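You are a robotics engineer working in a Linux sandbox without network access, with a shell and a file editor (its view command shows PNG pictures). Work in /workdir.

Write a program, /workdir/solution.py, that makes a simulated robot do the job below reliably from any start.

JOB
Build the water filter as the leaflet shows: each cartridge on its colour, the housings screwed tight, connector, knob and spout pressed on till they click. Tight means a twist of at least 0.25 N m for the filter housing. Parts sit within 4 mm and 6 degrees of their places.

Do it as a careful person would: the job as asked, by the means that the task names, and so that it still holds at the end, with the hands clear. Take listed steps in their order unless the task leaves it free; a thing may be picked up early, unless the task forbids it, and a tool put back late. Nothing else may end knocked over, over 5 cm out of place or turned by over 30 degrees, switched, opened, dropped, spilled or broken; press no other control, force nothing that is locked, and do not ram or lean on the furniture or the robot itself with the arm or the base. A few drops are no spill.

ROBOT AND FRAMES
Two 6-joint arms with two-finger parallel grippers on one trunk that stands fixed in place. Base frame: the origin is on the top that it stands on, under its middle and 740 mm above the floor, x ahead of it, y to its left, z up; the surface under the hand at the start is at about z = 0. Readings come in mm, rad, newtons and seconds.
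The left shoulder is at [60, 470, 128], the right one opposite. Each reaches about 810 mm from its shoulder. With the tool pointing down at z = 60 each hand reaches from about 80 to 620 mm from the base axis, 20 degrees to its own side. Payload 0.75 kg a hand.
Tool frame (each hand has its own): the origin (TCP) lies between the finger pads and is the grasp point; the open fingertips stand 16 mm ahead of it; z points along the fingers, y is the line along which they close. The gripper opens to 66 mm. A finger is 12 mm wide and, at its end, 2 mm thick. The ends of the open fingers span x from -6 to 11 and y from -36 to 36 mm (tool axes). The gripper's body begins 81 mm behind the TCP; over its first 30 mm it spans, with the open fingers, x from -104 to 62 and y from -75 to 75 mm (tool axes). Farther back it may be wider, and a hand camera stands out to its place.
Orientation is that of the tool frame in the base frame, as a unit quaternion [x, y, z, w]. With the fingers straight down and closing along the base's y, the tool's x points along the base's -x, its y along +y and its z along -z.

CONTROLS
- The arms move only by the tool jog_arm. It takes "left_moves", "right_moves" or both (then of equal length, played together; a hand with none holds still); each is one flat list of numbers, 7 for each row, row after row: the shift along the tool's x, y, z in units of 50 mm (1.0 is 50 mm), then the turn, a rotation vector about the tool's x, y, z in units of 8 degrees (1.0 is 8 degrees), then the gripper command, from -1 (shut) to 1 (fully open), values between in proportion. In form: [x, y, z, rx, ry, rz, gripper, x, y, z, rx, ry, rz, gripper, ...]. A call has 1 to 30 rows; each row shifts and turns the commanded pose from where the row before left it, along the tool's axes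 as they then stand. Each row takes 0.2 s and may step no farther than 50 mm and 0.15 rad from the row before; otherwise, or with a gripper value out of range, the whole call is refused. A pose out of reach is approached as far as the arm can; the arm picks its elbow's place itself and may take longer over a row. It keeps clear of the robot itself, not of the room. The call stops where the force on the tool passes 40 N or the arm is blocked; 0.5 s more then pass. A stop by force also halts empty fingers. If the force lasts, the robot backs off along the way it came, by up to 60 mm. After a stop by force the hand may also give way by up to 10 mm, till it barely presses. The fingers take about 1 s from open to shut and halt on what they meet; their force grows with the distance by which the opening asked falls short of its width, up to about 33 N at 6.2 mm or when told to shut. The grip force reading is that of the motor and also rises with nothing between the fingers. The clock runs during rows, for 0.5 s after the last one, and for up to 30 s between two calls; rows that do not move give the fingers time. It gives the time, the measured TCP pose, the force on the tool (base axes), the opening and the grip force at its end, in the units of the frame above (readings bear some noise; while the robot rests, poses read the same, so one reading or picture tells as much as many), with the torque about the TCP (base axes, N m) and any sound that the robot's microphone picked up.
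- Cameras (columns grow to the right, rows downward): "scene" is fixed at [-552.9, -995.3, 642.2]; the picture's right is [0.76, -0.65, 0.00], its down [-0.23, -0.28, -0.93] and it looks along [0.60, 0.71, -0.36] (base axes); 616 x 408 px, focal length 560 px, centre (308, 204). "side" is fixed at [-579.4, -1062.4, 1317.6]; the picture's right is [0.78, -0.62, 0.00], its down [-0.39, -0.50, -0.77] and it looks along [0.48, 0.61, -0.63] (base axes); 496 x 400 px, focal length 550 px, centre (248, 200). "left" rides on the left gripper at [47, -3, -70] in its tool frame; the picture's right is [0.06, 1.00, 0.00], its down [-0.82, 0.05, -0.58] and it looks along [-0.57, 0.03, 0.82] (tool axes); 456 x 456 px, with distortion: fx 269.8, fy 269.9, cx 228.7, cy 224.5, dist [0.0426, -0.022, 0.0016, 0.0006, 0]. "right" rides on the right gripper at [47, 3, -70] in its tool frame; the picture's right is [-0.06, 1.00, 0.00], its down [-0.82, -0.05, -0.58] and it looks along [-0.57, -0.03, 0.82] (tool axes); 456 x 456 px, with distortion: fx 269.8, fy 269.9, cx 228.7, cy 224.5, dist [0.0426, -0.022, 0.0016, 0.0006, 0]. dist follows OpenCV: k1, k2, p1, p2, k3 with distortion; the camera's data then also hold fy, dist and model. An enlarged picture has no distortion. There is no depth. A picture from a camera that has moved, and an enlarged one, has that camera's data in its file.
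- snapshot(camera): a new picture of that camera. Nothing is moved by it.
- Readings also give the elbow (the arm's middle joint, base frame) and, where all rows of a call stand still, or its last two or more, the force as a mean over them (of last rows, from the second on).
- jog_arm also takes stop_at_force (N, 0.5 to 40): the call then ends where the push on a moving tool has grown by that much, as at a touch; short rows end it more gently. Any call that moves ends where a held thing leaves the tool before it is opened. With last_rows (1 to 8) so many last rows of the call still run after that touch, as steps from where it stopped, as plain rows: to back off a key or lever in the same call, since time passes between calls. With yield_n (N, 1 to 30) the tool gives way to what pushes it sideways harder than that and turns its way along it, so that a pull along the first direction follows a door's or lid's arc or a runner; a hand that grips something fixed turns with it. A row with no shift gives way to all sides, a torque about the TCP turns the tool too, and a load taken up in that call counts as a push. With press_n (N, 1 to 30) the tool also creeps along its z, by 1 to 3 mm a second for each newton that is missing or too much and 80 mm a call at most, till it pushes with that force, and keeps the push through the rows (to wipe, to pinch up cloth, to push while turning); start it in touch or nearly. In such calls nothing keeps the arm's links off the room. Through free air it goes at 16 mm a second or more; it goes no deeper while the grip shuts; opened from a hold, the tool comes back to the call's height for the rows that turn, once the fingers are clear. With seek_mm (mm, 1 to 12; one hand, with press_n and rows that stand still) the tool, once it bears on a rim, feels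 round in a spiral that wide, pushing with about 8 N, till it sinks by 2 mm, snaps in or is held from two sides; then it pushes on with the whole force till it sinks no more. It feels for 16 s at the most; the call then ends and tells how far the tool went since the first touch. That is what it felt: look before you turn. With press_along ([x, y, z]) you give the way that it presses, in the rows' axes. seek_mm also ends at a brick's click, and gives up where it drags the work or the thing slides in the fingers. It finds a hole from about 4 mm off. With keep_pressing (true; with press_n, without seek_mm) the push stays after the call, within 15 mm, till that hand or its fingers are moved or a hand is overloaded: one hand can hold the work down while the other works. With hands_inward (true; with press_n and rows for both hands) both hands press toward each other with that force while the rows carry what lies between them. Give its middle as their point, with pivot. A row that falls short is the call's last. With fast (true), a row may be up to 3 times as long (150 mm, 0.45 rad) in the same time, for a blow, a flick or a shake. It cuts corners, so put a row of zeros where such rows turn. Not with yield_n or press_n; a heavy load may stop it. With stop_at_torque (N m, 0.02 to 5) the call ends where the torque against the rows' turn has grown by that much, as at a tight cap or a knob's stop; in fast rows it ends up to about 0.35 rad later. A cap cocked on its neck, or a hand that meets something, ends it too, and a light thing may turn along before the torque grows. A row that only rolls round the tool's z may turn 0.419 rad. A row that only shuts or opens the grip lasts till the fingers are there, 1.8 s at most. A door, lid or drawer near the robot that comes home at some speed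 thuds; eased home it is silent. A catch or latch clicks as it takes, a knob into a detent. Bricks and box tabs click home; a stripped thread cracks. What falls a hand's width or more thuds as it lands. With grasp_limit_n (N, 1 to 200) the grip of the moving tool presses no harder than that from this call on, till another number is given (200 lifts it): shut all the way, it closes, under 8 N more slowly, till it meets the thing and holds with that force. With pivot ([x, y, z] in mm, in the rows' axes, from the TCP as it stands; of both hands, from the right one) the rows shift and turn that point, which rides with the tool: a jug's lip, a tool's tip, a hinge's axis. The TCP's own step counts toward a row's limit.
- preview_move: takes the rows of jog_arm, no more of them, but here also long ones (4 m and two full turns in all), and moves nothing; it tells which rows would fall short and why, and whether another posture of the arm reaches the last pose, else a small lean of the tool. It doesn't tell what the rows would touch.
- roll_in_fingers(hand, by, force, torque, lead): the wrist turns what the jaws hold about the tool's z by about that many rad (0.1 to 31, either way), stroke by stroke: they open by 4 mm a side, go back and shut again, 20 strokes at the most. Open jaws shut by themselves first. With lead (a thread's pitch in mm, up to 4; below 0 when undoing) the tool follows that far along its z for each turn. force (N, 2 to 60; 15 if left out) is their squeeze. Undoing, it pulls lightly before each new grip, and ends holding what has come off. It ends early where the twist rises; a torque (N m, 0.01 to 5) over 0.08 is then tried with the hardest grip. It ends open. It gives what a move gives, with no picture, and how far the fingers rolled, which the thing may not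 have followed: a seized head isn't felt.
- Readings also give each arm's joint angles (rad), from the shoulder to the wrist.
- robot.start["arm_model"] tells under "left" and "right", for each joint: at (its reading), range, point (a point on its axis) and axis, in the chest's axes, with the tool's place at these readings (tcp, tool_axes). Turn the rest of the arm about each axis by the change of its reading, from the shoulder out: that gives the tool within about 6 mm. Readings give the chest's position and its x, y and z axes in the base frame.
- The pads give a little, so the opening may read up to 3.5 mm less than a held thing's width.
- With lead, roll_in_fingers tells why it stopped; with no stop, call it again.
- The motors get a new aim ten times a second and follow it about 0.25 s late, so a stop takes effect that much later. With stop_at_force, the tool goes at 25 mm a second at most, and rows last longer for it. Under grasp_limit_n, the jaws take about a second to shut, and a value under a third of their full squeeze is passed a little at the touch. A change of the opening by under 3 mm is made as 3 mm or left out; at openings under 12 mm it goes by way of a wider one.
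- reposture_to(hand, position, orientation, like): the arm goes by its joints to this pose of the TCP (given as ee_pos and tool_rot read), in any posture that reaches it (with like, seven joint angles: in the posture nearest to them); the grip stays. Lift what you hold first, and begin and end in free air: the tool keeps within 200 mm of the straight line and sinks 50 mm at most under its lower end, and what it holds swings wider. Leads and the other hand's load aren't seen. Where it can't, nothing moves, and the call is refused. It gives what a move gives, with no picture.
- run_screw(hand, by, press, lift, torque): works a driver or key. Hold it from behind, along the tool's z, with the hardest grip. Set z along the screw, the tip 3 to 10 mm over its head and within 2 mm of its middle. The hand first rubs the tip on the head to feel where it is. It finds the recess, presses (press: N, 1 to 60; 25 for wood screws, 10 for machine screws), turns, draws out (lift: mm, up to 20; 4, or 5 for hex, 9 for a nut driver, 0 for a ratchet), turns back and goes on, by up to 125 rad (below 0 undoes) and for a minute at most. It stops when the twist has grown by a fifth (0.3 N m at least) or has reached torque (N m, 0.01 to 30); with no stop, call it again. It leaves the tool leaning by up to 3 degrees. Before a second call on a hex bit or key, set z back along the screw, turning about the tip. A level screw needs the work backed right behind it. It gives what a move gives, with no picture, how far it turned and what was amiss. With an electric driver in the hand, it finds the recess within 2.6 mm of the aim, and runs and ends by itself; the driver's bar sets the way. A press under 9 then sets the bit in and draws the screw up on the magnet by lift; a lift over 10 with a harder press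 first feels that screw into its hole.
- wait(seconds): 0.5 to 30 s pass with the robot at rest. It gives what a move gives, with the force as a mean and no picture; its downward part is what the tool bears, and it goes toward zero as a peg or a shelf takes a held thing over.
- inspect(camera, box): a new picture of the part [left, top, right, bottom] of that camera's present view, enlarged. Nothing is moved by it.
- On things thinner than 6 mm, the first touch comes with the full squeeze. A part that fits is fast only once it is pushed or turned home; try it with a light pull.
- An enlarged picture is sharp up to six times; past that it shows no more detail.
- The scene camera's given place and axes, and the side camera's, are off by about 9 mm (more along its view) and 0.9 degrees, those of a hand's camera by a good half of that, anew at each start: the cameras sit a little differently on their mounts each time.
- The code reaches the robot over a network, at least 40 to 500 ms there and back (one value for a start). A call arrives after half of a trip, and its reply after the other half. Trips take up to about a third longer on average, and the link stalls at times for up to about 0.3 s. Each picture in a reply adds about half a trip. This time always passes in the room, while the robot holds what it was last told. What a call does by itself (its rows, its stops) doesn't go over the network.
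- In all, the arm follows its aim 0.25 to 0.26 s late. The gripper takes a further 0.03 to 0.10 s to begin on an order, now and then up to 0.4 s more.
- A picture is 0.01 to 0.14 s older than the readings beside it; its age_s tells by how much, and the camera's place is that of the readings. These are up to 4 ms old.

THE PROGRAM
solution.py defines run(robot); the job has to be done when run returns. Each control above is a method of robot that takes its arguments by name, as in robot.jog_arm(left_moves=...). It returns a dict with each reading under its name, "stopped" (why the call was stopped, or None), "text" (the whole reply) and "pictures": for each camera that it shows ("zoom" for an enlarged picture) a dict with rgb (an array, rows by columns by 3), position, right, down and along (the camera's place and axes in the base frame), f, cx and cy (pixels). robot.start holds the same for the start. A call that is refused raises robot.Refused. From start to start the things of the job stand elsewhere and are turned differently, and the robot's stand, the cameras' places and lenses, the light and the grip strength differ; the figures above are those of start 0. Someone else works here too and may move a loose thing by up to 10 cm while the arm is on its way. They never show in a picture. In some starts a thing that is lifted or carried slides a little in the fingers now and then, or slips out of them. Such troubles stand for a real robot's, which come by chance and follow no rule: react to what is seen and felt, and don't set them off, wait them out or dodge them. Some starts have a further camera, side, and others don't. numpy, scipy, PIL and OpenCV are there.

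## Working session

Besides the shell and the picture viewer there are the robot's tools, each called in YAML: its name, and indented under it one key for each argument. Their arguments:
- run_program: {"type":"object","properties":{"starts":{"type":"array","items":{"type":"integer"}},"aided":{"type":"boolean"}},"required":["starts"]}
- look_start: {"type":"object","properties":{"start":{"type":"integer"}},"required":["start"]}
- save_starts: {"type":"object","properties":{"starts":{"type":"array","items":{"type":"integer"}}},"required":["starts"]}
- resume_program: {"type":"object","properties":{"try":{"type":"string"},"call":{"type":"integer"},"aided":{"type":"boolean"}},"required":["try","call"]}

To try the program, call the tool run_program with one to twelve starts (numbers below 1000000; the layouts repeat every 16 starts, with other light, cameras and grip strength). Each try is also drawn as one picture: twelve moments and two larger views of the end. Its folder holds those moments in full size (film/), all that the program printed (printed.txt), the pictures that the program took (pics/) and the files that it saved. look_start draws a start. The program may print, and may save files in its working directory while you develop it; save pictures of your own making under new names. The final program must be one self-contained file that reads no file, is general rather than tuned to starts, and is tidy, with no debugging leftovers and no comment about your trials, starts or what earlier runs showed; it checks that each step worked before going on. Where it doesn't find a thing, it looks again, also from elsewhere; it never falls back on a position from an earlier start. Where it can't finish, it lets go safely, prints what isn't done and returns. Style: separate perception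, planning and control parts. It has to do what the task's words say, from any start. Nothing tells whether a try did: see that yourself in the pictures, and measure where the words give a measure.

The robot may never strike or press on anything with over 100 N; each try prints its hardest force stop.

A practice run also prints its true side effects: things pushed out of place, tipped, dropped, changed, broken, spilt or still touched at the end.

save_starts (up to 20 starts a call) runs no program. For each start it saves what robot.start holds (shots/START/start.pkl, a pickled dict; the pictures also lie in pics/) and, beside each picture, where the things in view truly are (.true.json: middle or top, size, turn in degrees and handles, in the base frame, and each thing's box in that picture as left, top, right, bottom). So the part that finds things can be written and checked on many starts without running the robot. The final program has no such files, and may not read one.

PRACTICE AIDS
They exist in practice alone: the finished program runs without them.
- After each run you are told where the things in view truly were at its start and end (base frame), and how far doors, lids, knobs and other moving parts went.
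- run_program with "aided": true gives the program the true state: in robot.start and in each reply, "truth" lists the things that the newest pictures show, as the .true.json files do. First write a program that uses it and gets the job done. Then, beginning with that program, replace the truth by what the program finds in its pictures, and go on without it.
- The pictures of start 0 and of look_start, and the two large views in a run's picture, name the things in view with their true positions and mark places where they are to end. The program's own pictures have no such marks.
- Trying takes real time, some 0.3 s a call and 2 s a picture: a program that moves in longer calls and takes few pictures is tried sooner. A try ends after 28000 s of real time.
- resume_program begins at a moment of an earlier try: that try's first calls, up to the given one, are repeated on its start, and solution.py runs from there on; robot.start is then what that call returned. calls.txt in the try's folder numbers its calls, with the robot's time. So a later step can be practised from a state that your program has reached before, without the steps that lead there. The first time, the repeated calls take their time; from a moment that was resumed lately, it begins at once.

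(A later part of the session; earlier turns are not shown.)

View /workdir/runs/070_start157/film.png

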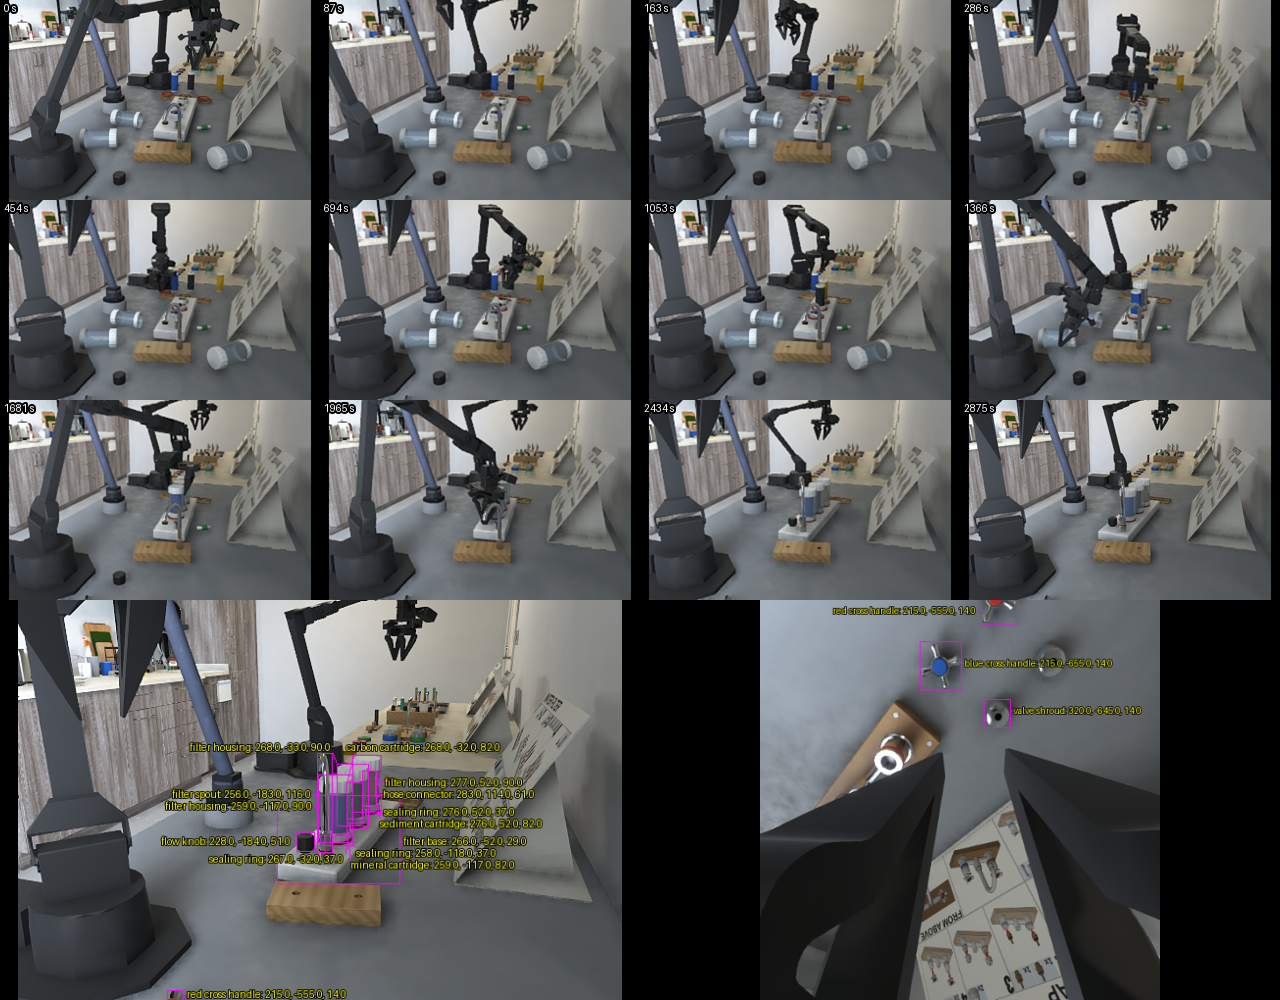

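```bash
cd /workdir; cat src/j_job.py
```

```text
# ======================================================================
# Control: the job
# ======================================================================

ATTEMPTS = 10
# A fit or a plan that has no solution raises a ValueError.
SETBACKS = (Trouble, ValueError)
RING_TILT = 8 * DEG
# A part that is a little off its seat slides in under this push (N), and doesn't yet slip in the fingers.
PROBE = 14.0
TIGHT, WRIST_TRAVEL = 0.4, 2.8
# Where to try a seat: along the camera's line of sight, where it is least sure, and across it.
SEARCH_OFFSETS = [(0, 0), (1.7, 0), (-1.7, 0), (0, 1.3), (0, -1.3), (3.4, 0), (-3.4, 0)]


@dataclass
class Progress:
    """How far the present step has got, and what has gone wrong in it."""
    failures: list = field(default_factory=list)
    last_seen: np.ndarray = None
    is_placed: bool = False
    misplaced: Thing = None
    searches: int = 0
    presses: int = 0
    screwed: float = 0.0


class Job:
    """Takes the parts to their places, one step of the leaflet after the other."""

    def __init__(self, robot):
        self.cell = Workcell(robot)
        self.scene = self.cell.scene
        self.arm = self.cell.arms[0]
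        self.progress = Progress()

    def start_afresh(self):
        self.progress = Progress()
        for arm in self.cell.arms:
            arm.has_clicked = False

    def do(self, step):
        self.start_afresh()
        self.persist(self.fit, step)
        if step.kind is HOUSING:
            self.persist(self.tighten, step)
        if step.kind is SPOUT:
            self.persist(self.straighten, step)

    def persist(self, action, step):
        """Repeat the action, setting things right after each trouble, till it says that it is done."""
        for _ in range(ATTEMPTS):
            try:
                if action(step):
                    return
            except SETBACKS as trouble:
                print(f"{step.kind.name}: {trouble}")
                self.recover()
        raise Trouble(f"the {step.kind.name} didn't get into its place")

    def fit(self, step):
        progress = self.progress
        if not progress.is_placed and (progress.last_seen is not None or not self.scene.of_kind(step.kind)):
            self.find_again(step)
        if not progress.is_placed:
            self.bring(step)
        return progress.is_placed and self.check(step)

    def find_again(self, step):
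        """Look for a lost part: by turns near where it was and all over the table, and else at its seat."""
        progress = self.progress
        progress.searches += 1
        near, progress.last_seen = progress.last_seen if progress.searches % 2 else None, None
        progress.misplaced = self.cell.search(step.kind, near)
        if progress.misplaced and near is not None and np.linalg.norm(progress.misplaced.middle - near) > 20:
            progress.failures.clear()
        progress.is_placed = not progress.misplaced and self.look_at_seat(step, step.rest) is not None

    def bring(self, step):
        """Take a part for the step to the base, or else to a place from which that can be done."""
        progress, scene = self.progress, self.scene
        things = [progress.misplaced] if progress.misplaced in scene.things else scene.of_kind(step.kind)
        if not things:
            raise Trouble("there is none to be seen")
        transfer = plan_step(self.cell.linkages, scene, step, things, progress.failures)
        if not np.isfinite(transfer.cost):
            self.doubt(things[0], "no hand can take it from there to its place")
        progress.failures.append(transfer)
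        self.pick(transfer)
        if transfer.table_pose is not None:
            self.set_down(transfer.table_pose)
            progress.failures.pop()
            return
        for onward in transfer.passes:
            self.pass_on(onward)
        self.insert(step)

    def approach(self, transfer):
        """Bring the open fingers around the thing, correcting by what the camera sees on the way."""
        arm = self.arm = self.cell.arm_of(transfer.linkage)
        thing, grip = transfer.thing, transfer.grip
        planned = thing.pose = thing.pose @ transfer.turn
        arm.jaws = jaw_opening(grip)
        self.cell.go(arm, arm.linkage.readings_for(planned @ grip.tool @ shift(z=-STANDOFF)))
        if not track(self.scene, thing, arm.view(), False):
            self.doubt(thing, "it has gone from its place")
        moved = difference(thing.pose @ grip.tool, planned @ grip.tool)
        if np.linalg.norm(moved[:3]) > 22 or np.linalg.norm(moved[3:]) > 20 * DEG:
            self.progress.failures.clear()
            raise Trouble("it isn't where it was")
        stroke = Stroke(arm, (thing.pose @ grip.tool)[:3, 2], thing.pose @ grip.tool, PADS)
        if stroke.run_to(38, 16, within=2.5):
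            if not track(self.scene, thing, arm.view(thing.middle, 1.5 * thing.kind.size + 20), True):
                stroke.back_out(STANDOFF)
                self.doubt(thing, "it can't be made out from close by")
            stroke.goal = thing.pose @ grip.tool
            stroke.run_to(0, 7, 8, within=1.2)
        if stroke.push > 4:
            stroke.relax(2)
        if stroke.left > min(0.6 * grip.width, 8):
            stroke.back_out(STANDOFF)
            raise Trouble("the fingers met something on their way")
        return stroke

    def doubt(self, thing, reason):
        """Give up the attempt, and have the thing looked for anew."""
        self.scene.things.remove(thing)
        self.progress.last_seen = thing.middle
        raise Trouble(reason)

    def grasp(self, transfer):
        thing, grip = transfer.thing, transfer.grip
        stroke = self.approach(transfer)
        arm = self.arm
        held = inverse(arm.tool) @ thing.pose
        arm.set_jaws(0)
        if abs(arm.opening + 0.8 - grip.width) > min(4.5, 0.45 * grip.width):
            arm.set_jaws(jaw_opening(grip))
            stroke.back_out(STANDOFF)
            raise Trouble("the fingers didn't close on it")
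        self.scene.things.remove(thing)
        arm.load = Load(thing.kind, grip, shift(y=-(held @ grip.tool)[1, 3]) @ held)

    def pick(self, transfer):
        self.grasp(transfer)
        arm = self.arm
        if not Stroke(arm, UP, shift(z=LIFT) @ arm.tool, arm.load.pose[:3, 3]).leave(7):
            raise Trouble("it doesn't come free")

    def pass_on(self, onward):
        """Hold the load out, and take it with the other hand."""
        giver, scene = self.arm, self.scene
        joints, transfer = plan_meeting(self.cell.linkages, giver.linkage, giver.load, onward, scene.obstacles())
        self.cell.go(giver, joints)
        for last_try in (False, False, True):
            track_load(scene, giver.view(), giver.load)
            transfer.thing = Thing(giver.load.kind, giver.tool @ giver.load.pose)
            scene.things.append(transfer.thing)
            try:
                self.grasp(transfer)
                break
            except Trouble:
                scene.things = [thing for thing in scene.things if thing is not transfer.thing]
                self.arm, self.progress.last_seen = giver, None
                giver.set_jaws(0)
                if last_try:
                    raise
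        self.let_go(giver)

    def hover(self, part_pose, heights):
        """Carry the part over a pose, which it gives back turned as suits the hand."""
        arm, obstacles = self.arm, self.scene.obstacles()
        part_pose = best_turn(arm.linkage, arm.load, part_pose, obstacles, heights[-1])
        tool = part_pose @ inverse(arm.load.pose)
        self.cell.go(arm, highest_hover(arm.linkage, tool, heights, arm.balls(), obstacles))
        return part_pose

    def let_go(self, arm, stroke=None):
        """Take the push off, open the fingers and draw them back."""
        grip, arm.load = arm.load.grip, None
        if stroke and stroke.push > 3:
            stroke.relax(2)
        arm.set_jaws(jaw_opening(grip))
        withdraw(arm, STANDOFF)

    def set_down(self, table_pose):
        arm, load = self.arm, self.arm.load
        table_pose = self.hover(table_pose, [LIFT])
        track_load(self.scene, arm.view(), load)
        table_pose = aligned(load.kind, table_pose, arm.tool @ load.pose)
        stroke = Stroke(arm, -UP, table_pose @ inverse(load.pose), carry(load.pose, load.kind.middle))
        stroke.run_to(7, 10)
        stroke.run_to(-9, 2.5, 6, is_guided=True)
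        self.scene.things.append(Thing(load.kind, table_pose))
        self.let_go(arm, stroke)

    def sight(self, step, is_close):
        """See how the base stands and how the part sits in the fingers; False if the base isn't where it was."""
        arm, scene = self.arm, self.scene
        seat = carry(scene.base.pose @ step.pose(step.mouth), [0, 0, 10])
        view = arm.view(seat, 110 if step.kind in (KNOB, CONNECTOR, SPOUT) else 150) if is_close else arm.view()
        sees_base = track_base(scene, view, arm.load, seat if is_close else None)
        # The hand that holds the spout sees little of its foot and its arch.
        if not (step.kind is SPOUT and (sees_base or is_close) and self.witness(step)):
            track_load(scene, view, arm.load)
        return sees_base

    def witness(self, step):
        """See with the other hand how the spout stands over its seat; False if that can't be seen."""
        arm, scene = self.arm, self.scene
        seat = carry(scene.base.pose @ step.pose(step.mouth), [0, 0, -10])
        views = self.cell.witness_views(arm, np.vstack([seat, carry(arm.tool @ arm.load.pose, SPOUT_LANDMARKS)]))
        return bool(views) and witness_load(scene, views, arm.tool, arm.load, seat)

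    def seat_goal(self, step, offset=(0, 0)):
        """The pose of the tool that has the part where it is to be let go."""
        arm, load = self.arm, self.arm.load
        seat = aligned(step.kind, self.scene.base.pose @ step.pose(step.let_go), arm.tool @ load.pose)
        across = unit(arm.tool[:3, 1] * [1, 1, 0])
        seat[:3, 3] += offset[0] * np.cross(across, UP) + offset[1] * across
        if step.kind is RING:
            wall = load.grip.tool[1, 3]
            seat = seat @ shift(y=wall + 0.8 * np.sign(wall)) @ about(0, np.sign(wall) * RING_TILT) @ shift(y=-wall)
        return seat @ inverse(load.pose)

    def insert(self, step):
        arm, scene = self.arm, self.scene
        depth, free = step.mouth - step.let_go, step.clear - step.let_go
        heights = [free + more for more in (70, 45) if sees_seat(arm.linkage, step, arm.load.grip, step.clear + more)]
        for is_last in (False, True):
            axis = arm.load.pose[:3, 2]
            self.hover(scene.base.pose @ step.pose(step.let_go), heights + [free + HOVER])
            if not (self.sight(step, False) or is_last):
                self.cell.find_base()
            elif angle_between(axis, arm.load.pose[:3, 2]) < 6 * DEG:
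                break
        stroke = Stroke(arm, -scene.base.pose[:3, 2], self.seat_goal(step), arm.load.pose[:3, 3])
        if step.kind is HOUSING and not (stroke.run_to(free + 6, 14, within=1.5) and stroke.run_to(depth + 25, 12, 9)):
            stroke.back_out(free + HOVER)
            raise Trouble("it doesn't pass over the cartridge")
        hindrances = 0
        for offset in SEARCH_OFFSETS:
            stroke.run_to(depth + (16 if step.kind is RING else 10), 14, within=1.5)
            self.sight(step, True)
            stroke.goal, stroke.point = self.seat_goal(step, offset), arm.load.pose[:3, 3]
            if self.enter(step, stroke):
                self.progress.is_placed = True
                scene.mount(step, step.rest)
                return self.let_go(arm, stroke)
            arm.load.was_pushed = True
            # What stops the part well short of its seat is in the hand's way, and the base is dragged along by it.
            hindrances += stroke.left > depth + (10 if step.kind is RING else 4)
            stroke.relax()
            if hindrances == 2:
                break
            stroke.back_out(max(depth + 18, stroke.left + 10))
        stroke.back_out(free + HOVER)
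        raise Trouble("it doesn't go into its place")

    def enter(self, step, stroke):
        """Lead the part from just over its seat to where it is let go; False if it sticks on the way."""
        arm, depth = self.arm, step.mouth - step.let_go
        if step.kind is RING:
            stroke.run_to(7, 2.5, 7, within=0.6)
            stroke.run_to(0, 2, 6, within=0.6)
            return stroke.left < 3
        arm.has_clicked = False
        try:
            stroke.run_to(depth + 3, 2.5, 7, within=0.7)
            stroke.run_to(depth - 3, 2, 4)
            if stroke.run_to(max(0.4 * depth, 2.5), 2.5, min(step.push, PROBE), is_guided=True):
                stroke.press(step.push)
        except Trouble:
            if not arm.has_clicked:
                raise
        # A housing has much play on its collar, and how high it is in the fingers is hard to see.
        return arm.has_clicked if step.clicks else stroke.left < (20 if step.kind is HOUSING else 3.5)

    def look_at_seat(self, step, height):
        """Where the part is, in the frame of its seat at that height; None if it isn't to be seen about there."""
        scene, kind = self.scene, step.kind
        middle, size = carry(scene.base.pose @ step.pose(height), kind.middle), 1.3 * kind.size + 70
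        views = []
        for look in range(3):
            scene.mount(step, height)
            for view in self.cell.views_around(middle, look, size)[-1:] if look else [self.arm.view(middle, size)]:
                before = scene.base.pose
                track_base(scene, view, None, None if look else middle)
                for earlier in views:
                    earlier.move(scene.base.pose @ inverse(before))
                views.append(view)
            scene.mount(step, None)
            offset = seated_pose(scene, step, views, height)
            if offset is None:
                views.clear()
            elif look or is_seated(offset):
                break
        return offset

    def check(self, step):
        """Make sure that the part sits in its place. If not, help it in, or note where it is to be taken anew."""
        progress, scene = self.progress, self.scene
        if step.clicks and self.arm.has_clicked:
            return True
        offset = self.look_at_seat(step, step.rest)
        if is_seated(offset) and not step.clicks:
            progress.misplaced = None
        elif step.kind is RING and hangs_on_collar(offset) and progress.presses < 3:
            progress.presses += 1
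            self.press_ring(step, offset)
            return False
        elif offset is not None:
            progress.misplaced = Thing(step.kind, scene.base.pose @ step.pose(step.rest) @ offset)
            scene.things.append(progress.misplaced)
        else:
            progress.misplaced = self.cell.search(step.kind, carry(scene.base.pose, (*step.at, 0)))
            if not progress.misplaced:
                print(f"The {step.kind.name} can't be made out in its place, but it is nowhere else.")
        progress.is_placed = progress.misplaced is None
        scene.mount(step, step.rest if progress.is_placed else None)
        return progress.is_placed

    def come_from_above(self, tools, opening):
        """Hover with open fingers over the best of these poses on the base. Gives that pose, and the stroke to it."""
        scene = self.scene
        for has_looked_about in (False, True):
            linkage, tool = plan_from_above(self.cell.linkages, scene.base.pose @ tools, opening, scene.obstacles())
            arm = self.arm = self.cell.arm_of(linkage)
            place = inverse(scene.base.pose) @ tool
            arm.jaws = opening
            self.cell.go(arm, highest_hover(linkage, tool, [70, 45], arm.balls(), scene.obstacles()))
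            if track_base(scene, arm.view(), None) or has_looked_about:
                return place, Stroke(arm, -scene.base.pose[:3, 2], scene.base.pose @ place, np.zeros(3))
            self.cell.find_base()

    def press_ring(self, step, offset):
        """Wipe a ring that hangs askew off the rim of its collar and down it, with a fingertip on its high side."""
        scene = self.scene
        high_side = step.pose(step.home) @ about(2, np.arctan2(-offset[1, 2], -offset[0, 2]))
        outward = high_side[:3, 0]
        overhang = np.clip(RING_WALL - carry(offset, RING_WALL * outward + 4.8 * UP) @ outward, 2, 6)
        place, stroke = self.come_from_above(high_side @ about(2, np.array([90, -90]) * DEG) @ PRESSING_GRIP.tool,
                                             PRESSING_GRIP.width)
        stroke.run_to(36, 12, within=1.5)
        mouth = carry(scene.base.pose, (*step.at, COLLAR_TOP))
        track_base(scene, self.arm.view(mouth, 150), None, mouth)
        stroke.goal = scene.base.pose @ shift(*-overhang * outward) @ place
        stroke.run_to(27, 3, 6, within=0.6)
        stroke.run_to(1, 2, 4)
        for inward, limit in ((overhang - 2, 5), (0, 7), (-1.5, 9)):
            if stroke.left > 3:
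                stroke.goal = scene.base.pose @ shift(*-inward * outward) @ place
                stroke.step(0)
                stroke.step(0)
                stroke.run_to(1, 2, limit)
        stroke.back_out(STANDOFF)

    def tighten(self, step):
        """Take the housing from above and screw it down till it is tight."""
        _, stroke = self.come_from_above(step.pose(step.rest) @ AZIMUTHS @ SCREWING_GRIP.tool, FULL_OPENING)
        if not (stroke.run_to(33, 12, within=1.5) and stroke.run_to(0, 8, 8, within=0.8)):
            raise Trouble("the fingers don't get around it")
        is_tight = self.screw()
        self.arm.roll(0.0, 0.4)
        withdraw(self.arm, 60)
        if is_tight and self.progress.screwed < THREAD_LENGTH - 2.5:
            is_tight = is_seated(self.look_at_seat(step, step.home))
        self.scene.mount(step, step.home if is_tight else step.rest)
        return is_tight

    def screw(self):
        """Turn the housing stroke by stroke: briskly down its thread, slowly where it may get tight. Ends open."""
        arm = self.arm
        for _ in range(6):
            arm.roll(-WRIST_TRAVEL, 0.4)
            arm.set_jaws(0)
            if abs(arm.opening - SCREWING_GRIP.width) > 5:
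                raise Trouble("the fingers didn't close on it")
            is_tight = False
            while arm.aim[5] < WRIST_TRAVEL - 0.01 and not is_tight:
                start, brisk = arm.aim[5], THREAD_LENGTH - 2.0 - self.progress.screwed
                span = min(WRIST_TRAVEL - start, np.clip(brisk, 1.4, 2.8))
                is_tight = arm.twist(start + span, 0.3 if brisk >= span else 0.05, TIGHT)
                self.progress.screwed += arm.aim[5] - start
                if not is_tight:
                    arm.nudge(np.zeros(3), -UP * THREAD_PITCH * span / (2 * np.pi))
            arm.set_jaws(FULL_OPENING)
            if is_tight:
                arm.renew_aim(arm.joints)
                return True
        return False

    def straighten(self, step):
        """See that the spout points the right way. If not, swing it there by closing the fingers on its nozzle."""
        if not (self.progress.is_placed or self.fit(step)):
            return False
        _, stroke = self.come_from_above(step.pose(step.home) @ np.array([grip.tool for grip in NOZZLE_GRIPS]), 56)
        arm, scene = self.arm, self.scene
        if is_in_line(scene, step, arm.view()):
            return True
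        arm.has_clicked = True
        try:
            if not (stroke.run_to(33, 12, within=1.5) and stroke.run_to(0, 6, 6, within=0.5)):
                raise Trouble("the fingers don't get around it")
            arm.set_jaws(0)
            has_nozzle = arm.opening > 5
            arm.set_jaws(40)
            withdraw(arm, 60)
        finally:
            # The swing pops it out of its catch. Unless it snaps in again, it has to be put in anew.
            if not arm.has_clicked:
                self.start_afresh()
                scene.mount(step, None)
                scene.things.append(Thing(SPOUT, scene.base.pose @ step.pose(step.home)))
        return has_nozzle and arm.has_clicked

    def recover(self):
        """Get the hand into free air, and what it still holds onto the table."""
        arm = self.arm
        for _ in range(3):
            try:
                if arm.load and not arm.is_holding:
                    arm.load, self.progress.last_seen = None, carry(arm.tool, PADS)
                if not arm.load:
                    arm.set_jaws(arm.jaws or min(arm.opening + 20, FULL_OPENING))
                if min(clearances(arm.linkage, arm.joints, arm.balls(), self.scene.obstacles())) < 25:
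                    Stroke(arm, UP, shift(z=LIFT) @ arm.tool, PADS).leave(7)
                if arm.load:
                    self.set_down(plan_put_away(arm.linkage, arm.load, arm.tool, self.scene.obstacles()))
                return
            except SETBACKS as trouble:
                print(trouble)

    def finish(self):
        """Let go of what is still held, and take the hands out of the way."""
        if self.arm.load:
            self.recover()
        for arm in sorted(self.cell.arms, key=lambda arm: arm is not self.arm):
            try:
                self.cell.park(arm)
            except SETBACKS as trouble:
                print(trouble)


def run(robot):
    job, to_do = Job(robot), list(STEPS)
    try:
        job.cell.survey()
        while to_do:
            job.do(to_do[0])
            to_do.pop(0)
    except SETBACKS as trouble:
        print(f"Given up: {trouble}.")
    job.finish()
    print("Not done: " + ", ".join(step.kind.name for step in to_do) if to_do else "The filter is built.")
```

```bash
cd /workdir; cat src/f_tracking.py
```

```text
# ======================================================================
# Perception: following things from close by
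# ======================================================================

FAR_OFF, NEARBY, CLOSE = (20, 14, 10, 7, 4, 2, 1.5), (10, 7, 4, 2, 1.5), (5, 3, 2, 1.5, 1)


@dataclass(eq=False)
class Load:
    """A part in the fingers, with its pose in the tool's frame."""
    kind: Kind
    grip: Grip
    pose: np.ndarray
    was_pushed: bool = False


def aligned(kind, frame, like):
    """The pose of a round thing, turned about its own axis to be most like the other."""
    if not kind.is_round:
        return frame
    r = frame[:3, :3].T @ like[:3, :3]
    return frame @ about(2, np.arctan2(r[1, 0] - r[0, 1], r[0, 0] + r[1, 1]))


def local_slack(kind, frame, shift_mm):
    """How far a resting thing may seem from the pose to an arm that sees it from a new posture."""
    upright_and_round = kind.is_round and abs(frame[2, 2]) > 0.9
    tilt = 2.0 if kind is SPOUT else 0.6
    return slack((shift_mm, shift_mm, min(shift_mm, 2.5)), (tilt, tilt, 0.01 if upright_and_round else shift_mm),
                 pivot=frame[:3, :3] @ kind.middle)


def end_for_end(kind, frame):
    return frame @ shift(*kind.middle) @ about(0, np.pi) @ shift(*-kind.middle)


def against_the_light(kind):
    """The kind with white parts that may be darker than the table."""
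    return replace(kind, shape=[replace(s, colour=IVORY) if s.colour == WHITE else s for s in kind.shape])


def track(scene, thing, view, is_close):
    """Update the thing's pose from a view of it; False if it isn't about where it was."""
    kind, others = thing.kind, scene.shapes(thing)

    def fit_from(start, shift_mm, reaches, look=kind):
        return judge(look, [view], start, local_slack(kind, start, shift_mm), others, reaches)

    search = (2, CLOSE) if is_close else (7, FAR_OFF)
    near = fit_from(thing.pose, *search)
    if near.score < 0.4:
        near = max(near, fit_from(thing.pose, *search, against_the_light(kind)), key=lambda fit: fit.score)
    if kind in (HOUSING, CONNECTOR):
        turned = fit_from(end_for_end(kind, near.pose), 4, NEARBY)
        near = turned if turned.merit > near.merit + 0.03 and turned.score > near.score else near
    # Edges that are found where they were expected tell enough, even where shadows spoil the colours.
    fits = [replace(near, likeness=max(near.likeness, 0.4))]
    if not is_close and kind is not SPOUT:
        fits += [fit_from(guess, 7, NEARBY) for rest in kind.rests for guess in guesses(
            kind, rest, [view], thing.middle[:2] + [[-35], [35]], scene.hulls(thing, *scene.of_kind(BOARD)), 1)]
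    best = max(fits, key=lambda fit: fit.merit + 0.03 * (fit is fits[0]))
    if best.merit < 0.8 * LEAST_MERIT[kind] or best.score < 0.3:
        return False
    thing.pose = aligned(kind, best.pose, thing.pose)
    return True


def fit_seat(scene, view, seat, others):
    """Fit the base to a view of one of its seats."""
    base = scene.base
    prior = slack(2, 0.4, pivot=seat - base.pose[:3, 3]) + keep_depth(view, seat, base.pose, 0.2)
    return judge(base.kind, [view], base.pose, prior, others, CLOSE)


def fit_slid_base(scene, view, seat, others):
    """Fit the base to a view of one of its seats, after it has been pushed a little way over the table."""
    base = scene.base
    prior = slack((8, 8, 0.3), (0.2, 0.2, 2), pivot=seat - base.pose[:3, 3])
    starts = [base.pose] + [shift(*way) @ base.pose for way in circle(7, 0, 6)]
    return max((judge(base.kind, [view], start, prior, others, NEARBY) for start in starts), key=lambda fit: fit.merit)


def around_base(scene, tool, load):
    """All that may hide the base or lie behind it."""
    return scene.shapes(scene.base) + (placed(load.kind.shape, tool @ load.pose) if load else [])


def track_base(scene, view, load, seat=None):
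    """Update the base's pose from a view past the load, or a close one of a seat; False if it isn't about there."""
    base, others = scene.base, around_base(scene, view.tool, load)
    if seat is not None:
        fit = fit_seat(scene, view, seat, others)
        if fit.score < 0.4:
            fit = fit_slid_base(scene, view, seat, others)
    else:
        level = flat(*base.pose[:2, 3], heading(base.pose))
        fit = max((judge(base.kind, [view], level, slack((8, 8, 3), (0.7, 0.7, 2)), others, reaches)
                   for reaches in (FAR_OFF, NEARBY)), key=lambda fit: fit.score)
    if fit.score < (0.5 if seat is None else 0.4) or fit.score < 0.65 and fit.likeness < 0.3:
        return False
    base.pose = fit.pose
    return True


def refind_base(scene, view, load):
    """Update the pose of a base that may have been moved; False if the view doesn't show it."""
    base, others = scene.base, around_base(scene, view.tool, load)
    starts = [flat(*base.pose[:2, 3], heading(base.pose))] + guesses(
        BASE, BASE.rests[0], [view], base.pose[:2, 3] + [[-130], [130]], FURNITURE, 3)
    prior = slack((15, 15, 3), (0.7, 0.7, 6))
    best = max((judge(base.kind, [view], start, prior, others, FAR_OFF) for start in starts), key=lambda fit: fit.merit)
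    if best.score < 0.55 or best.likeness < 0.35:
        return False
    base.pose = best.pose
    return True


def fit_load(scene, views, tool, load, scale, reaches, angle=0, slide=0, twist=0, more=0):
    """Fit a held part, starting from where it is if it has swung about the fingers' closing line, slid and twisted."""
    pads = carry(load.grip.tool, PADS)
    middle = carry(load.pose, pads)
    guess = tool @ shift(*middle) @ about(1, angle * DEG) @ shift(*-middle) @ load.pose @ flat(0, 0, twist * DEG, slide)
    turns = np.array([4, 5, 3] if load.kind is RING else [1.5, 5, 1.5 if load.kind.is_round else 4])
    prior = slack(scale * np.array([3, 1.5, 3]), scale * turns, tool[:3, :3], guess[:3, :3] @ (pads - slide * UP))
    return fit_shape(views, load.kind.shape, guess, prior + more, scene.shapes(), reaches)


def track_load(scene, view, load):
    """Update how the part sits in the fingers from a view of the hand that holds it.

    Its distance from the camera is hard to see, and is kept unless the part is seen to have moved.
    """
    fit_from = functools.partial(fit_load, scene, [view], view.tool, load)
    pads, held = carry(load.grip.tool, PADS), view.tool @ load.pose
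    best = kept = fit_from(0.3, CLOSE, more=keep_depth(view, held[:3, 3], held, 0.08))

    def rating(fit):
        return fit.score * min(fit.count / max(kept.count, 1), 1)

    moved = np.linalg.norm(carry(kept.pose, pads) - carry(held, pads))
    tilted = angle_between(kept.pose[:3, 2], held[:3, 2])
    # The fluted outline of the knob fits many a wrong tilt better than the right one.
    if load.kind is KNOB:
        best = kept if kept.score > 0.3 else fit_from(1.5, NEARBY, more=slack(50, 0.5))
    elif load.was_pushed or kept.score < 0.5 or moved > 1.5 or tilted > 3 * DEG:
        fits = [fit_from(1, NEARBY, slide=slide) for slide in np.arange(0, 0.18 * load.kind.size, 5.0)]
        free = max(fits + [fit_from(1.5, FAR_OFF, angle) for angle in (0, -12, 12, -25, 25)], key=rating)
        best = free if rating(free) > rating(kept) + 0.08 else kept
    if best.score < 0.38:
        return False
    load.pose = inverse(view.tool) @ best.pose
    return True


def line_up(base, view, seat, others):
    """Move a view, whose camera may point some degrees off, to show the seat where it is; False if it can't be."""

    def fit_from(way):
        swung = view.pose @ pose(turn(way), 0) @ view.from_world
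        start, point = swung @ base.pose, carry(swung, seat)
        prior = slack(3, 1.5, pivot=point - start[:3, 3]) + keep_depth(view, point, start, 2)
        return fit_shape([view], base.kind.shape, start, prior, others, NEARBY)

    best = fit_from(np.zeros(3))
    for ways in (circle(1.7 * DEG, 0, 6), circle(3.3 * DEG, 0, 12)):
        if best.score < 0.7:
            best = max(best, *map(fit_from, ways), key=lambda fit: fit.score)
    view.move(base.pose @ inverse(best.pose))
    return best.score > 0.45


def witness_load(scene, views, tool, load, seat):
    """Update how the part sits in the fingers from views of the other hand, which are lined up on the seat."""
    for view in views:
        view.clear &= covered(view, placed(hand_hull(load.grip.width), tool)) == 0
    views = [view for view in views if line_up(scene.base, view, seat, around_base(scene, tool, load))]
    trial = replace(load)
    for change, amounts in (("angle", (0, -3, 3, -6, 6, -10, 10, -15, 15, -21, 21)),
                            ("twist", (0, -5, 5, -11, 11, -18, 18)), ("slide", (0, -5, 5, 10, 15))):
        fits = [fit_load(scene, views, tool, trial, 1, NEARBY, **{change: amount}) for amount in amounts]
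        best = max(fits, key=lambda fit: fit.score + 0.02 * (fit is fits[0]))
        trial.pose = inverse(tool) @ best.pose
    if best.score < 0.45 or best.count < 50:
        return False
    load.pose = trial.pose
    return True


def seated_pose(scene, step, views, height):
    """Where the step's part is, in the frame of its seat at that height; None if it isn't about there."""
    seat, kind = scene.base.pose @ step.pose(height), step.kind
    starts = [np.eye(4), shift(z=step.mouth - height)]
    if kind is RING:
        askew = [shift(z=8) @ about(1, -16 * DEG), shift(-7, 0, 12) @ about(1, -25 * DEG)]
        starts += [about(2, angle) @ frame @ about(2, -angle) for frame in askew for angle in np.arange(6) * 60 * DEG]
    fits = [judge(kind, views, seat @ start, slack((2, 2, 4), (4, 4, 0.01 if kind.is_round else 6), seat[:3, :3]),
                  scene.shapes(), NEARBY) for start in starts]
    best = max(fits, key=lambda fit: fit.merit + 0.03 * (fit is fits[0]))
    return inverse(seat) @ best.pose if best.score > 0.47 and best.likeness > 0.25 else None


def is_in_line(scene, step, view):
    """Whether a view from above shows the seated spout with its nozzle where it belongs."""
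    scene.mount(step, None)
    sees_base, seat = track_base(scene, view, None), scene.base.pose @ step.pose(step.home)
    fits = [fit_shape([view], NOZZLE_SHAPE, seat @ about(2, angle * DEG), slack(0.3, (0.15, 0.15, 3)), scene.shapes(),
                      CLOSE[1:]) for angle in range(-24, 25, 2)]
    scene.mount(step, step.home)
    best = max(fits, key=lambda fit: fit.score)
    return sees_base and best.score > 0.45 and abs(heading(inverse(seat) @ best.pose)) < 3 * DEG


def is_seated(offset):
    if offset is None:
        return False
    return np.hypot(*offset[:2, 3]) < 3.5 and -6 < offset[2, 3] < 3.2 and angle_between(offset[:3, 2], UP) < 5 * DEG


def hangs_on_collar(offset):
    return offset is not None and np.hypot(*offset[:2, 3]) < 8
```

```bash
cd /workdir; cat src/i_workcell.py; awk 'NR>1150 && NR<1450' runs/070_start157/calls.txt | cut -c1-150 | head -5
```

```text
# ======================================================================
# Control: both arms, and looking about
# ======================================================================


class Workcell:
    """Moves one arm at a time clear of everything, and keeps the scene up to date."""

    def __init__(self, robot):
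        self.arms = [Arm(robot, side) for side in SHOULDERS]
        self.linkages = [arm.linkage for arm in self.arms]
        self.scene = Scene()
        self.parked = set()

    def arm_of(self, linkage):
        return self.arms[self.linkages.index(linkage)]

    def other(self, arm):
        return self.arms[1 - self.arms.index(arm)]

    def nearest_arms(self, place):
        return sorted(self.arms, key=lambda arm: np.linalg.norm(place - arm.linkage.shoulder))

    def travel(self, arm, joints):
        if np.isnan(joints).any():
            raise OutOfReach("the place is out of reach")
        other = self.other(arm)
        obstacles = self.scene.obstacles() + arm_hull(other.linkage, other.joints)
        arm.follow(plan_route(arm.linkage, arm.joints, joints, arm.balls(), obstacles)[1:])

    def park(self, arm):
        if arm not in self.parked:
            self.travel(arm, parking_posture(arm.linkage))
            self.parked.add(arm)

    def go(self, arm, joints):
        if not self.other(arm).load:
            self.park(self.other(arm))
        self.parked.discard(arm)
        self.travel(arm, joints)

    def views_from(self, arm, postures, target=None, size=None):
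        """Views from those of the postures that the arm can get to."""
        for posture in postures:
            try:
                self.go(arm, posture)
            except Trouble:
                if arm.load and not arm.is_holding:
                    raise
            else:
                yield arm.view(target, size)

    def views_around(self, target, count, size=None, distances=(280, 350), elevations=(50, 65, 80)):
        """Views of a place from several sides, by the arm that holds a part or else the nearest that can."""
        for arm in [arm for arm in self.arms if arm.load] or self.nearest_arms(target):
            postures = looking_postures(arm.linkage, target[None], distances, elevations, count, arm.balls(),
                                        self.scene.obstacles(), self.scene.hulls())
            if len(postures):
                return list(self.views_from(arm, postures, target if size else None, size))
        return []

    def witness_views(self, holder, points):
        """Views of points near a hand that holds a part, by the other hand, which then gets out of the way again."""
        arm, scene = self.other(holder), self.scene
        hull = arm_hull(holder.linkage, holder.joints)
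        hiding, held = scene.hulls() + hull, Thing(holder.load.kind, holder.tool @ holder.load.pose)
        scene.things.append(held)
        try:
            postures = looking_postures(arm.linkage, points, (340, 420, 500), (20, 35, 50), 2, arm.balls(),
                                        scene.obstacles() + hull, hiding)
            views = list(self.views_from(arm, postures, points.mean(0), 1.3 * np.ptp(points[:, 2]) + 40))
            self.park(arm)
        finally:
            scene.things.remove(held)
        return views

    def survey(self):
        """Look over the table, calibrate the arms, and find the job's things."""
        scene = self.scene
        views = [arm.view() for arm in self.arms]
        for arm in self.arms:
            self.park(arm)
        for arm in self.arms:
            views += self.views_from(arm, survey_postures(arm.linkage))
        views += self.calibrate(views)
        for view in views:
            view.locate()
        scene.explore(views)
        if any(scene.missing(kind) > 0 for kinds in SEARCH_ORDER for kind in kinds):
            views = list(self.sweep())
            scene.explore(views)
        for holder in scene.of_kind(HOLDER):
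            scene.seek([SPOUT], self.views_around(holder.middle + 70 * UP, 3, 260, (300, 350), (45, 55, 70)))
        scene.fence_off()

    def calibrate(self, views):
        """Find the base, and calibrate both arms on it. Gives the views that this took."""
        calibration, more = Calibration(self.linkages), []
        calibration.begin(views[::-1])
        for arm in self.arms[::-1]:
            for distances in ((290, 360, 450), (320, 400)):
                target = carry(calibration.base, SLAB_TOP * UP)
                postures = calibration_postures(arm.linkage, target, distances, self.scene.obstacles())
                for view in self.views_from(arm, postures):
                    calibration.use(view)
                    more.append(view)
                if len(calibration.sightings[arm.linkage]) >= 7:
                    break
            if len(calibration.sightings[arm.linkage]) < 4:
                raise Trouble(f"the {arm.side} hand doesn't see the base well enough")
            arm.linkage.calibrated = True
        self.scene.base.pose = calibration.base
        self.scene.things.append(self.scene.base)
        return more

    def sweep(self):
        """Views of the whole table, piece by piece."""
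        for row, y in enumerate(np.linspace(-420, 560, 6)):
            for x in (170, 430)[::1 - 2 * (row % 2)]:
                yield from self.views_around(np.array([x, y, 20.0]), 1, distances=(330, 400), elevations=(65, 80))

    def search(self, kind, near):
        """Look for a missing part around the place, if any, and then all over the table. Gives it, if found."""
        scene, known = self.scene, list(self.scene.things)
        if near is not None:
            scene.seek([kind], self.views_around(np.r_[near[:2], 20.0], 3), near[:2] + [[-190], [190]])
        if scene.things == known:
            scene.seek([kind], list(self.sweep()))
        return next((thing for thing in scene.things if thing not in known), None)

    def find_base(self):
        """Look for the base from farther off."""
        base = self.scene.base
        for view in self.views_around(carry(base.pose, SLAB_TOP * UP), 3, distances=(360, 430)):
            load = next((arm.load for arm in self.arms if arm.load), None)
            if refind_base(self.scene, view, load):
                return
        raise Trouble("the base isn't to be seen")
1151 1847.8 s jog_arm
1152 1850.4 s jog_arm
1153 1850.8 s snapshot
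1154 1852.9 s jog_arm
1155 1854.0 s jog_arm
```

```bash
cd /workdir; awk '$2>2050 && $2<2480' runs/070_start157/calls.txt | awk '{printf "%s:%s:%s ", $1,$2,substr($4,1,4)} END{print ""}'; ls runs/070_start157/pics | grep png | tail -110 | tr '\n' ' '; ls runs/070_start157/film
```

```text
1286:2050.1:jog_ 1287:2050.6:insp 1288:2057.7:jog_ 1289:2058.1:insp 1290:2061.8:jog_ 1291:2062.4:insp 1292:2068.6:jog_ 1293:2071.4:jog_ 1294:2072.6:jog_ 1295:2073.9:jog_ 1296:2075.1:jog_ 1297:2076.2:jog_ 1298:2077.4:jog_ 1299:2078.6:jog_ 1300:2079.7:jog_ 1301:2080.9:jog_ 1302:2082.0:jog_ 1303:2083.2:jog_ 1304:2084.4:jog_ 1305:2085.6:jog_ 1306:2086.8:jog_ 1307:2088.0:jog_ 1308:2089.2:jog_ 1309:2090.4:jog_ 1310:2091.6:jog_ 1311:2092.7:jog_ 1312:2093.9:jog_ 1313:2095.1:jog_ 1314:2096.6:jog_ 1315:2101.4:jog_ 1316:2101.9:snap 1317:2106.4:jog_ 1318:2106.9:snap 1319:2113.2:jog_ 1320:2113.8:snap 1321:2123.6:jog_ 1322:2124.1:snap 1323:2128.7:jog_ 1324:2129.1:snap 1325:2131.5:jog_ 1326:2132.0:snap 1327:2134.8:jog_ 1328:2135.3:snap 1329:2137.6:jog_ 1330:2138.1:snap 1331:2140.7:jog_ 1332:2141.1:snap 1333:2146.5:jog_ 1334:2150.5:jog_ 1335:2151.0:snap 1336:2153.8:jog_ 1337:2154.3:snap 1338:2157.4:jog_ 1339:2157.8:snap 1340:2162.2:jog_ 1341:2162.7:snap 1342:2164.9:jog_ 1343:2165.3:snap 1344:2168.3:jog_ 1345:2168.8:snap 1346:2184.0:insp 1347:2187.8:jog_ 1348:2191.7:jog_ 1349:2192.1:insp 1350:2194.4:jog_ 1351:2194.8:insp 1352:2198.6:jog_ 1353:2199.1:insp 1354:2201.1:jog_ 1355:2206.5:jog_ 1356:2207.0:snap 1357:2211.7:jog_ 1358:2212.1:snap 1359:2214.5:jog_ 1360:2214.9:snap 1361:2217.7:jog_ 1362:2218.2:snap 1363:2220.6:jog_ 1364:2221.0:snap 1365:2223.6:jog_ 1366:2224.1:snap 1367:2229.5:jog_ 1368:2233.5:jog_ 1369:2234.0:snap 1370:2236.7:jog_ 1371:2237.2:snap 1372:2240.1:jog_ 1373:2240.7:snap 1374:2245.1:jog_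 1375:2245.5:snap 1376:2247.7:jog_ 1377:2248.1:snap 1378:2251.2:jog_ 1379:2251.6:snap 1380:2265.7:insp 1381:2269.5:jog_ 1382:2273.4:jog_ 1383:2273.8:insp 1384:2275.9:jog_ 1385:2276.5:insp 1386:2280.3:jog_ 1387:2280.8:insp 1388:2282.8:jog_ 1389:2288.2:jog_ 1390:2288.7:snap 1391:2293.3:jog_ 1392:2293.8:snap 1393:2296.2:jog_ 1394:2296.6:snap 1395:2299.4:jog_ 1396:2299.9:snap 1397:2302.3:jog_ 1398:2302.8:snap 1399:2305.6:jog_ 1400:2306.0:snap 1401:2311.4:jog_ 1402:2315.4:jog_ 1403:2315.8:snap 1404:2318.7:jog_ 1405:2319.2:snap 1406:2322.2:jog_ 1407:2322.7:snap 1408:2327.2:jog_ 1409:2327.7:snap 1410:2330.0:jog_ 1411:2330.4:snap 1412:2333.4:jog_ 1413:2334.0:snap 1414:2349.9:insp 1415:2353.6:jog_ 1416:2357.4:jog_ 1417:2357.8:insp 1418:2360.2:jog_ 1419:2360.7:insp 1420:2364.5:jog_ 1421:2365.0:insp 1422:2367.1:jog_ 1423:2372.5:jog_ 1424:2372.9:snap 1425:2377.6:jog_ 1426:2378.0:snap 1427:2380.4:jog_ 1428:2380.9:snap 1429:2383.7:jog_ 1430:2384.1:snap 1431:2386.5:jog_ 1432:2386.9:snap 1433:2389.5:jog_ 1434:2390.0:snap 1435:2395.3:jog_ 1436:2399.4:jog_ 1437:2399.8:snap 1438:2402.6:jog_ 1439:2403.1:snap 1440:2406.2:jog_ 1441:2406.7:snap 1442:2411.2:jog_ 1443:2411.8:snap 1444:2414.0:jog_ 1445:2414.4:snap 1446:2417.4:jog_ 1447:2417.8:snap 1448:2434.3:insp 1449:2438.0:jog_ 1450:2441.8:jog_ 1451:2442.3:insp 1452:2444.6:jog_ 1453:2445.1:insp 1454:2448.9:jog_ 1455:2449.4:insp 1456:2451.4:jog_ 1457:2456.8:jog_ 1458:2457.2:snap 1459:2461.8:jog_ 1460:2462.2:snap 1461:2464.7:jog_ 1462:2465.1:snap 1463:2467.9:jog_ 1464:2468.4:snap 1465:2470.8:jog_ 1466:2471.2:snap 1467:2473.9:jog_ 1468:2474.3:snap 1469:2479.7:jog_ 
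1595_right.png 1597_right.png 1599_right.png 1602_left.png 1604_left.png 1606_left.png 1608_left.png 1610_left.png 1612_left.png 1613_zoom.png 1616_zoom.png 1618_zoom.png 1621_zoom.png 1624_right.png 1626_right.png 1628_right.png 1630_right.png 1632_right.png 1634_right.png 1637_left.png 1639_left.png 1641_left.png 1643_left.png 1645_left.png 1647_left.png 1648_zoom.png 1651_zoom.png 1653_zoom.png 1655_zoom.png 1658_right.png 1660_right.png 1662_right.png 1664_right.png 1666_right.png 1668_right.png 1671_left.png 1673_left.png 1675_left.png 1677_left.png 1679_left.png 1681_left.png 1682_zoom.png 1686_zoom.png 1688_zoom.png 1690_zoom.png 189_zoom.png 193_left.png 200_zoom.png 209_left.png 211_left.png 214_left.png 218_left.png 225_zoom.png 240_left.png 248_zoom.png 265_zoom.png 267_zoom.png 269_left.png 275_zoom.png 305_zoom.png 307_zoom.png 309_left.png 315_zoom.png 350_zoom.png 353_zoom.png 355_left.png 361_zoom.png 395_zoom.png 397_zoom.png 399_left.png 406_zoom.png 421_left.png 429_zoom.png 445_left.png 451_zoom.png 475_left.png 484_zoom.png 507_zoom.png 509_left.png 515_zoom.png 531_left.png 537_zoom.png 568_zoom.png 570_left.png 576_zoom.png 592_left.png 600_zoom.png 638_zoom.png 640_left.png 647_zoom.png 662_left.png 671_zoom.png 701_zoom.png 703_left.png 710_zoom.png 726_left.png 729_zoom.png 779_zoom.png 782_right.png 788_zoom.png 807_right.png 826_zoom.png 846_zoom.png 849_right.png 900_right.png 907_zoom.png 922_right.png 946_zoom.png 968_zoom.png 973_left.png 00_0s.png
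01_87s.png
02_163s.png
03_286s.png
04_454s.png
05_694s.png
06_1053s.png
07_1366s.png
08_1681s.png
09_1965s.png
10_2434s.png
11_2875s.png
```

```bash
cd /workdir; awk '$2>1950 && $2<2110' runs/070_start157/calls.txt | awk '{printf "%s:%s:%s ", $1,$2,substr($4,1,4)} END{print ""}'; ls runs/070_start157/pics | grep png | sort -n | awk -F_ '$1>1230 && $1<1430' | tr '\n' ' '; cat dev/replay.py | head -80
```

```text
1225:1950.9:jog_ 1226:1952.1:jog_ 1227:1953.2:jog_ 1228:1954.4:jog_ 1229:1955.5:jog_ 1230:1956.7:jog_ 1231:1957.9:jog_ 1232:1959.1:jog_ 1233:1960.3:jog_ 1234:1961.4:jog_ 1235:1962.6:jog_ 1236:1963.8:jog_ 1237:1965.0:jog_ 1238:1966.1:jog_ 1239:1967.3:jog_ 1240:1968.5:jog_ 1241:1969.9:jog_ 1242:1971.3:jog_ 1243:1972.4:jog_ 1244:1973.6:jog_ 1245:1974.8:jog_ 1246:1975.9:jog_ 1247:1977.1:jog_ 1248:1978.3:jog_ 1249:1985.7:jog_ 1250:1986.2:snap 1251:1987.7:jog_ 1252:1988.9:jog_ 1253:1990.1:jog_ 1254:1991.3:jog_ 1255:1992.4:jog_ 1256:1993.7:jog_ 1257:1994.2:insp 1258:1995.6:jog_ 1259:1996.8:jog_ 1260:1997.9:jog_ 1261:1999.1:jog_ 1262:2000.3:jog_ 1263:2001.5:jog_ 1264:2002.7:jog_ 1265:2003.9:jog_ 1266:2005.5:jog_ 1267:2006.7:jog_ 1268:2007.9:jog_ 1269:2009.1:jog_ 1270:2010.3:jog_ 1271:2011.5:jog_ 1272:2018.8:jog_ 1273:2021.9:jog_ 1274:2022.3:snap 1275:2029.6:jog_ 1276:2030.1:insp 1277:2033.7:jog_ 1278:2034.2:insp 1279:2040.4:jog_ 1280:2043.1:jog_ 1281:2044.2:jog_ 1282:2045.3:jog_ 1283:2046.5:jog_ 1284:2047.8:jog_ 1285:2049.0:jog_ 1286:2050.1:jog_ 1287:2050.6:insp 1288:2057.7:jog_ 1289:2058.1:insp 1290:2061.8:jog_ 1291:2062.4:insp 1292:2068.6:jog_ 1293:2071.4:jog_ 1294:2072.6:jog_ 1295:2073.9:jog_ 1296:2075.1:jog_ 1297:2076.2:jog_ 1298:2077.4:jog_ 1299:2078.6:jog_ 1300:2079.7:jog_ 1301:2080.9:jog_ 1302:2082.0:jog_ 1303:2083.2:jog_ 1304:2084.4:jog_ 1305:2085.6:jog_ 1306:2086.8:jog_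 1307:2088.0:jog_ 1308:2089.2:jog_ 1309:2090.4:jog_ 1310:2091.6:jog_ 1311:2092.7:jog_ 1312:2093.9:jog_ 1313:2095.1:jog_ 1314:2096.6:jog_ 1315:2101.4:jog_ 1316:2101.9:snap 1317:2106.4:jog_ 1318:2106.9:snap 
1250_right.png 1257_zoom.png 1272_right.png 1281_zoom.png 1308_right.png 1315_zoom.png 1332_right.png 1334_zoom.png 1336_zoom.png 1345_zoom.png 1347_zoom.png 1349_zoom.png 1375_right.png 1377_right.png 1379_right.png 1381_right.png 1383_right.png 1385_right.png 1387_right.png 1389_right.png 1391_right.png 1394_left.png 1396_left.png 1398_left.png 1400_left.png 1402_left.png 1404_left.png 1405_zoom.png 1409_zoom.png 1411_zoom.png 1413_zoom.png 1416_right.png 1418_right.png 1420_right.png 1422_right.png 1424_right.png 1426_right.png 1429_left.png exec(open('/workdir/dev/common.py').read())
def load_run(name):
    d=glob.glob(f'/workdir/runs/{name}*')[0]; D=pickle.load(open(d+'/views.pkl','rb')); K={}
    for side,(e,m) in D['arms'].items():
        K[side]=Linkage(side,m); K[side].errors=e; K[side].calibrated=True
    return D['views'],K
def mkview(r,K):
    p=dict(r['pic']); p['rgb']=cv2.imdecode(p['rgb'],1); return View(p,K[r['side']],r['joints'],r['opening'])
def mkscene(st):
    S=Scene()
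    for n,p in st['things']:
        if n==BASE.name: S.base.pose=p.copy(); S.things.append(S.base)
        else: S.things.append(Thing(KINDS[n],p.copy()))
    for k,(n,p) in enumerate(st['mounted']): S.mount(STEPS[k],p[2,3]) if isinstance(n,str) else S.mount(STEPS[n],p)
    S.fences=[Solid(f,h,BLACK) for f,h in st['fences']]
    return S
def mkload(l): return l and Load(KINDS[l[0]],Grip(l[1],l[2],0),l[3].copy())
def replay(r,K,verbose=True):
    v=mkview(r,K); im=v.rgb.copy(); im[~v.clear]=im[~v.clear]//2+np.uint8([0,0,50]); out=[]
    for name,st,a,b in r.get('uses',[]):
        S=mkscene(st)
        if name=='track': t=S.things[a]; ok=track(S,t,v,b); draw(v,t.kind.shape,t.pose,S.shapes(t),im=im)
        elif name=='seated':
            step=STEPS[a]; o=seated_pose(S,step,[v],b); ok=is_seated(o); draw(v,step.kind.shape,S.base.pose@step.pose(b)@(np.eye(4) if o is None else o),S.shapes(),im=im)
        else:
            l=mkload(a); held=placed(l.kind.shape,v.tool@l.pose) if l else []
            if name=='track_load': ok=track_load(S,v,l); draw(v,l.kind.shape,v.tool@l.pose,S.shapes(),im=im)
            else:
                ok=track_base(S,v,l,(carry(S.base.pose,(*OUTLET,60)) if b is True else None) if isinstance(b,bool) else b) if name=='track_base' else refind_base(S,v,l); draw(v,S.base.kind.shape,S.base.pose,S.shapes(S.base)+held,im=im)
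        out.append((name,ok))
    if verbose: print(out)
    return im
if __name__=='__main__' and sys.argv[0].endswith('replay.py'):
    R,K=load_run(sys.argv[1]); ims=[]
    for n in map(int,sys.argv[2:]):
        im=cv2.resize(replay(R[n],K),(456,456)); cv2.putText(im,'#%d'%n,(4,18),0,.6,(255,255,0),2); ims.append(im)
    grid(ims,min(3,len(ims)) if len(ims)!=4 else 2)
```

```bash
cd /workdir; python3 - <<'E'
import cv2,numpy as np
names="1308_right 1315_zoom 1332_right 1334_zoom 1336_zoom 1345_zoom 1347_zoom 1349_zoom 1375_right 1405_zoom 1409_zoom 1411_zoom".split()
ims=[]
for n in names:
    im=cv2.resize(cv2.imread(f'runs/070_start157/pics/{n}.png'),(400,400)); cv2.putText(im,n,(4,18),0,.6,(0,255,255),2); ims.append(im)
cv2.imwrite('/tmp/m.png',np.vstack([np.hstack(ims[i:i+4]) for i in range(0,12,4)]))
E
```

```text
(no output)
```

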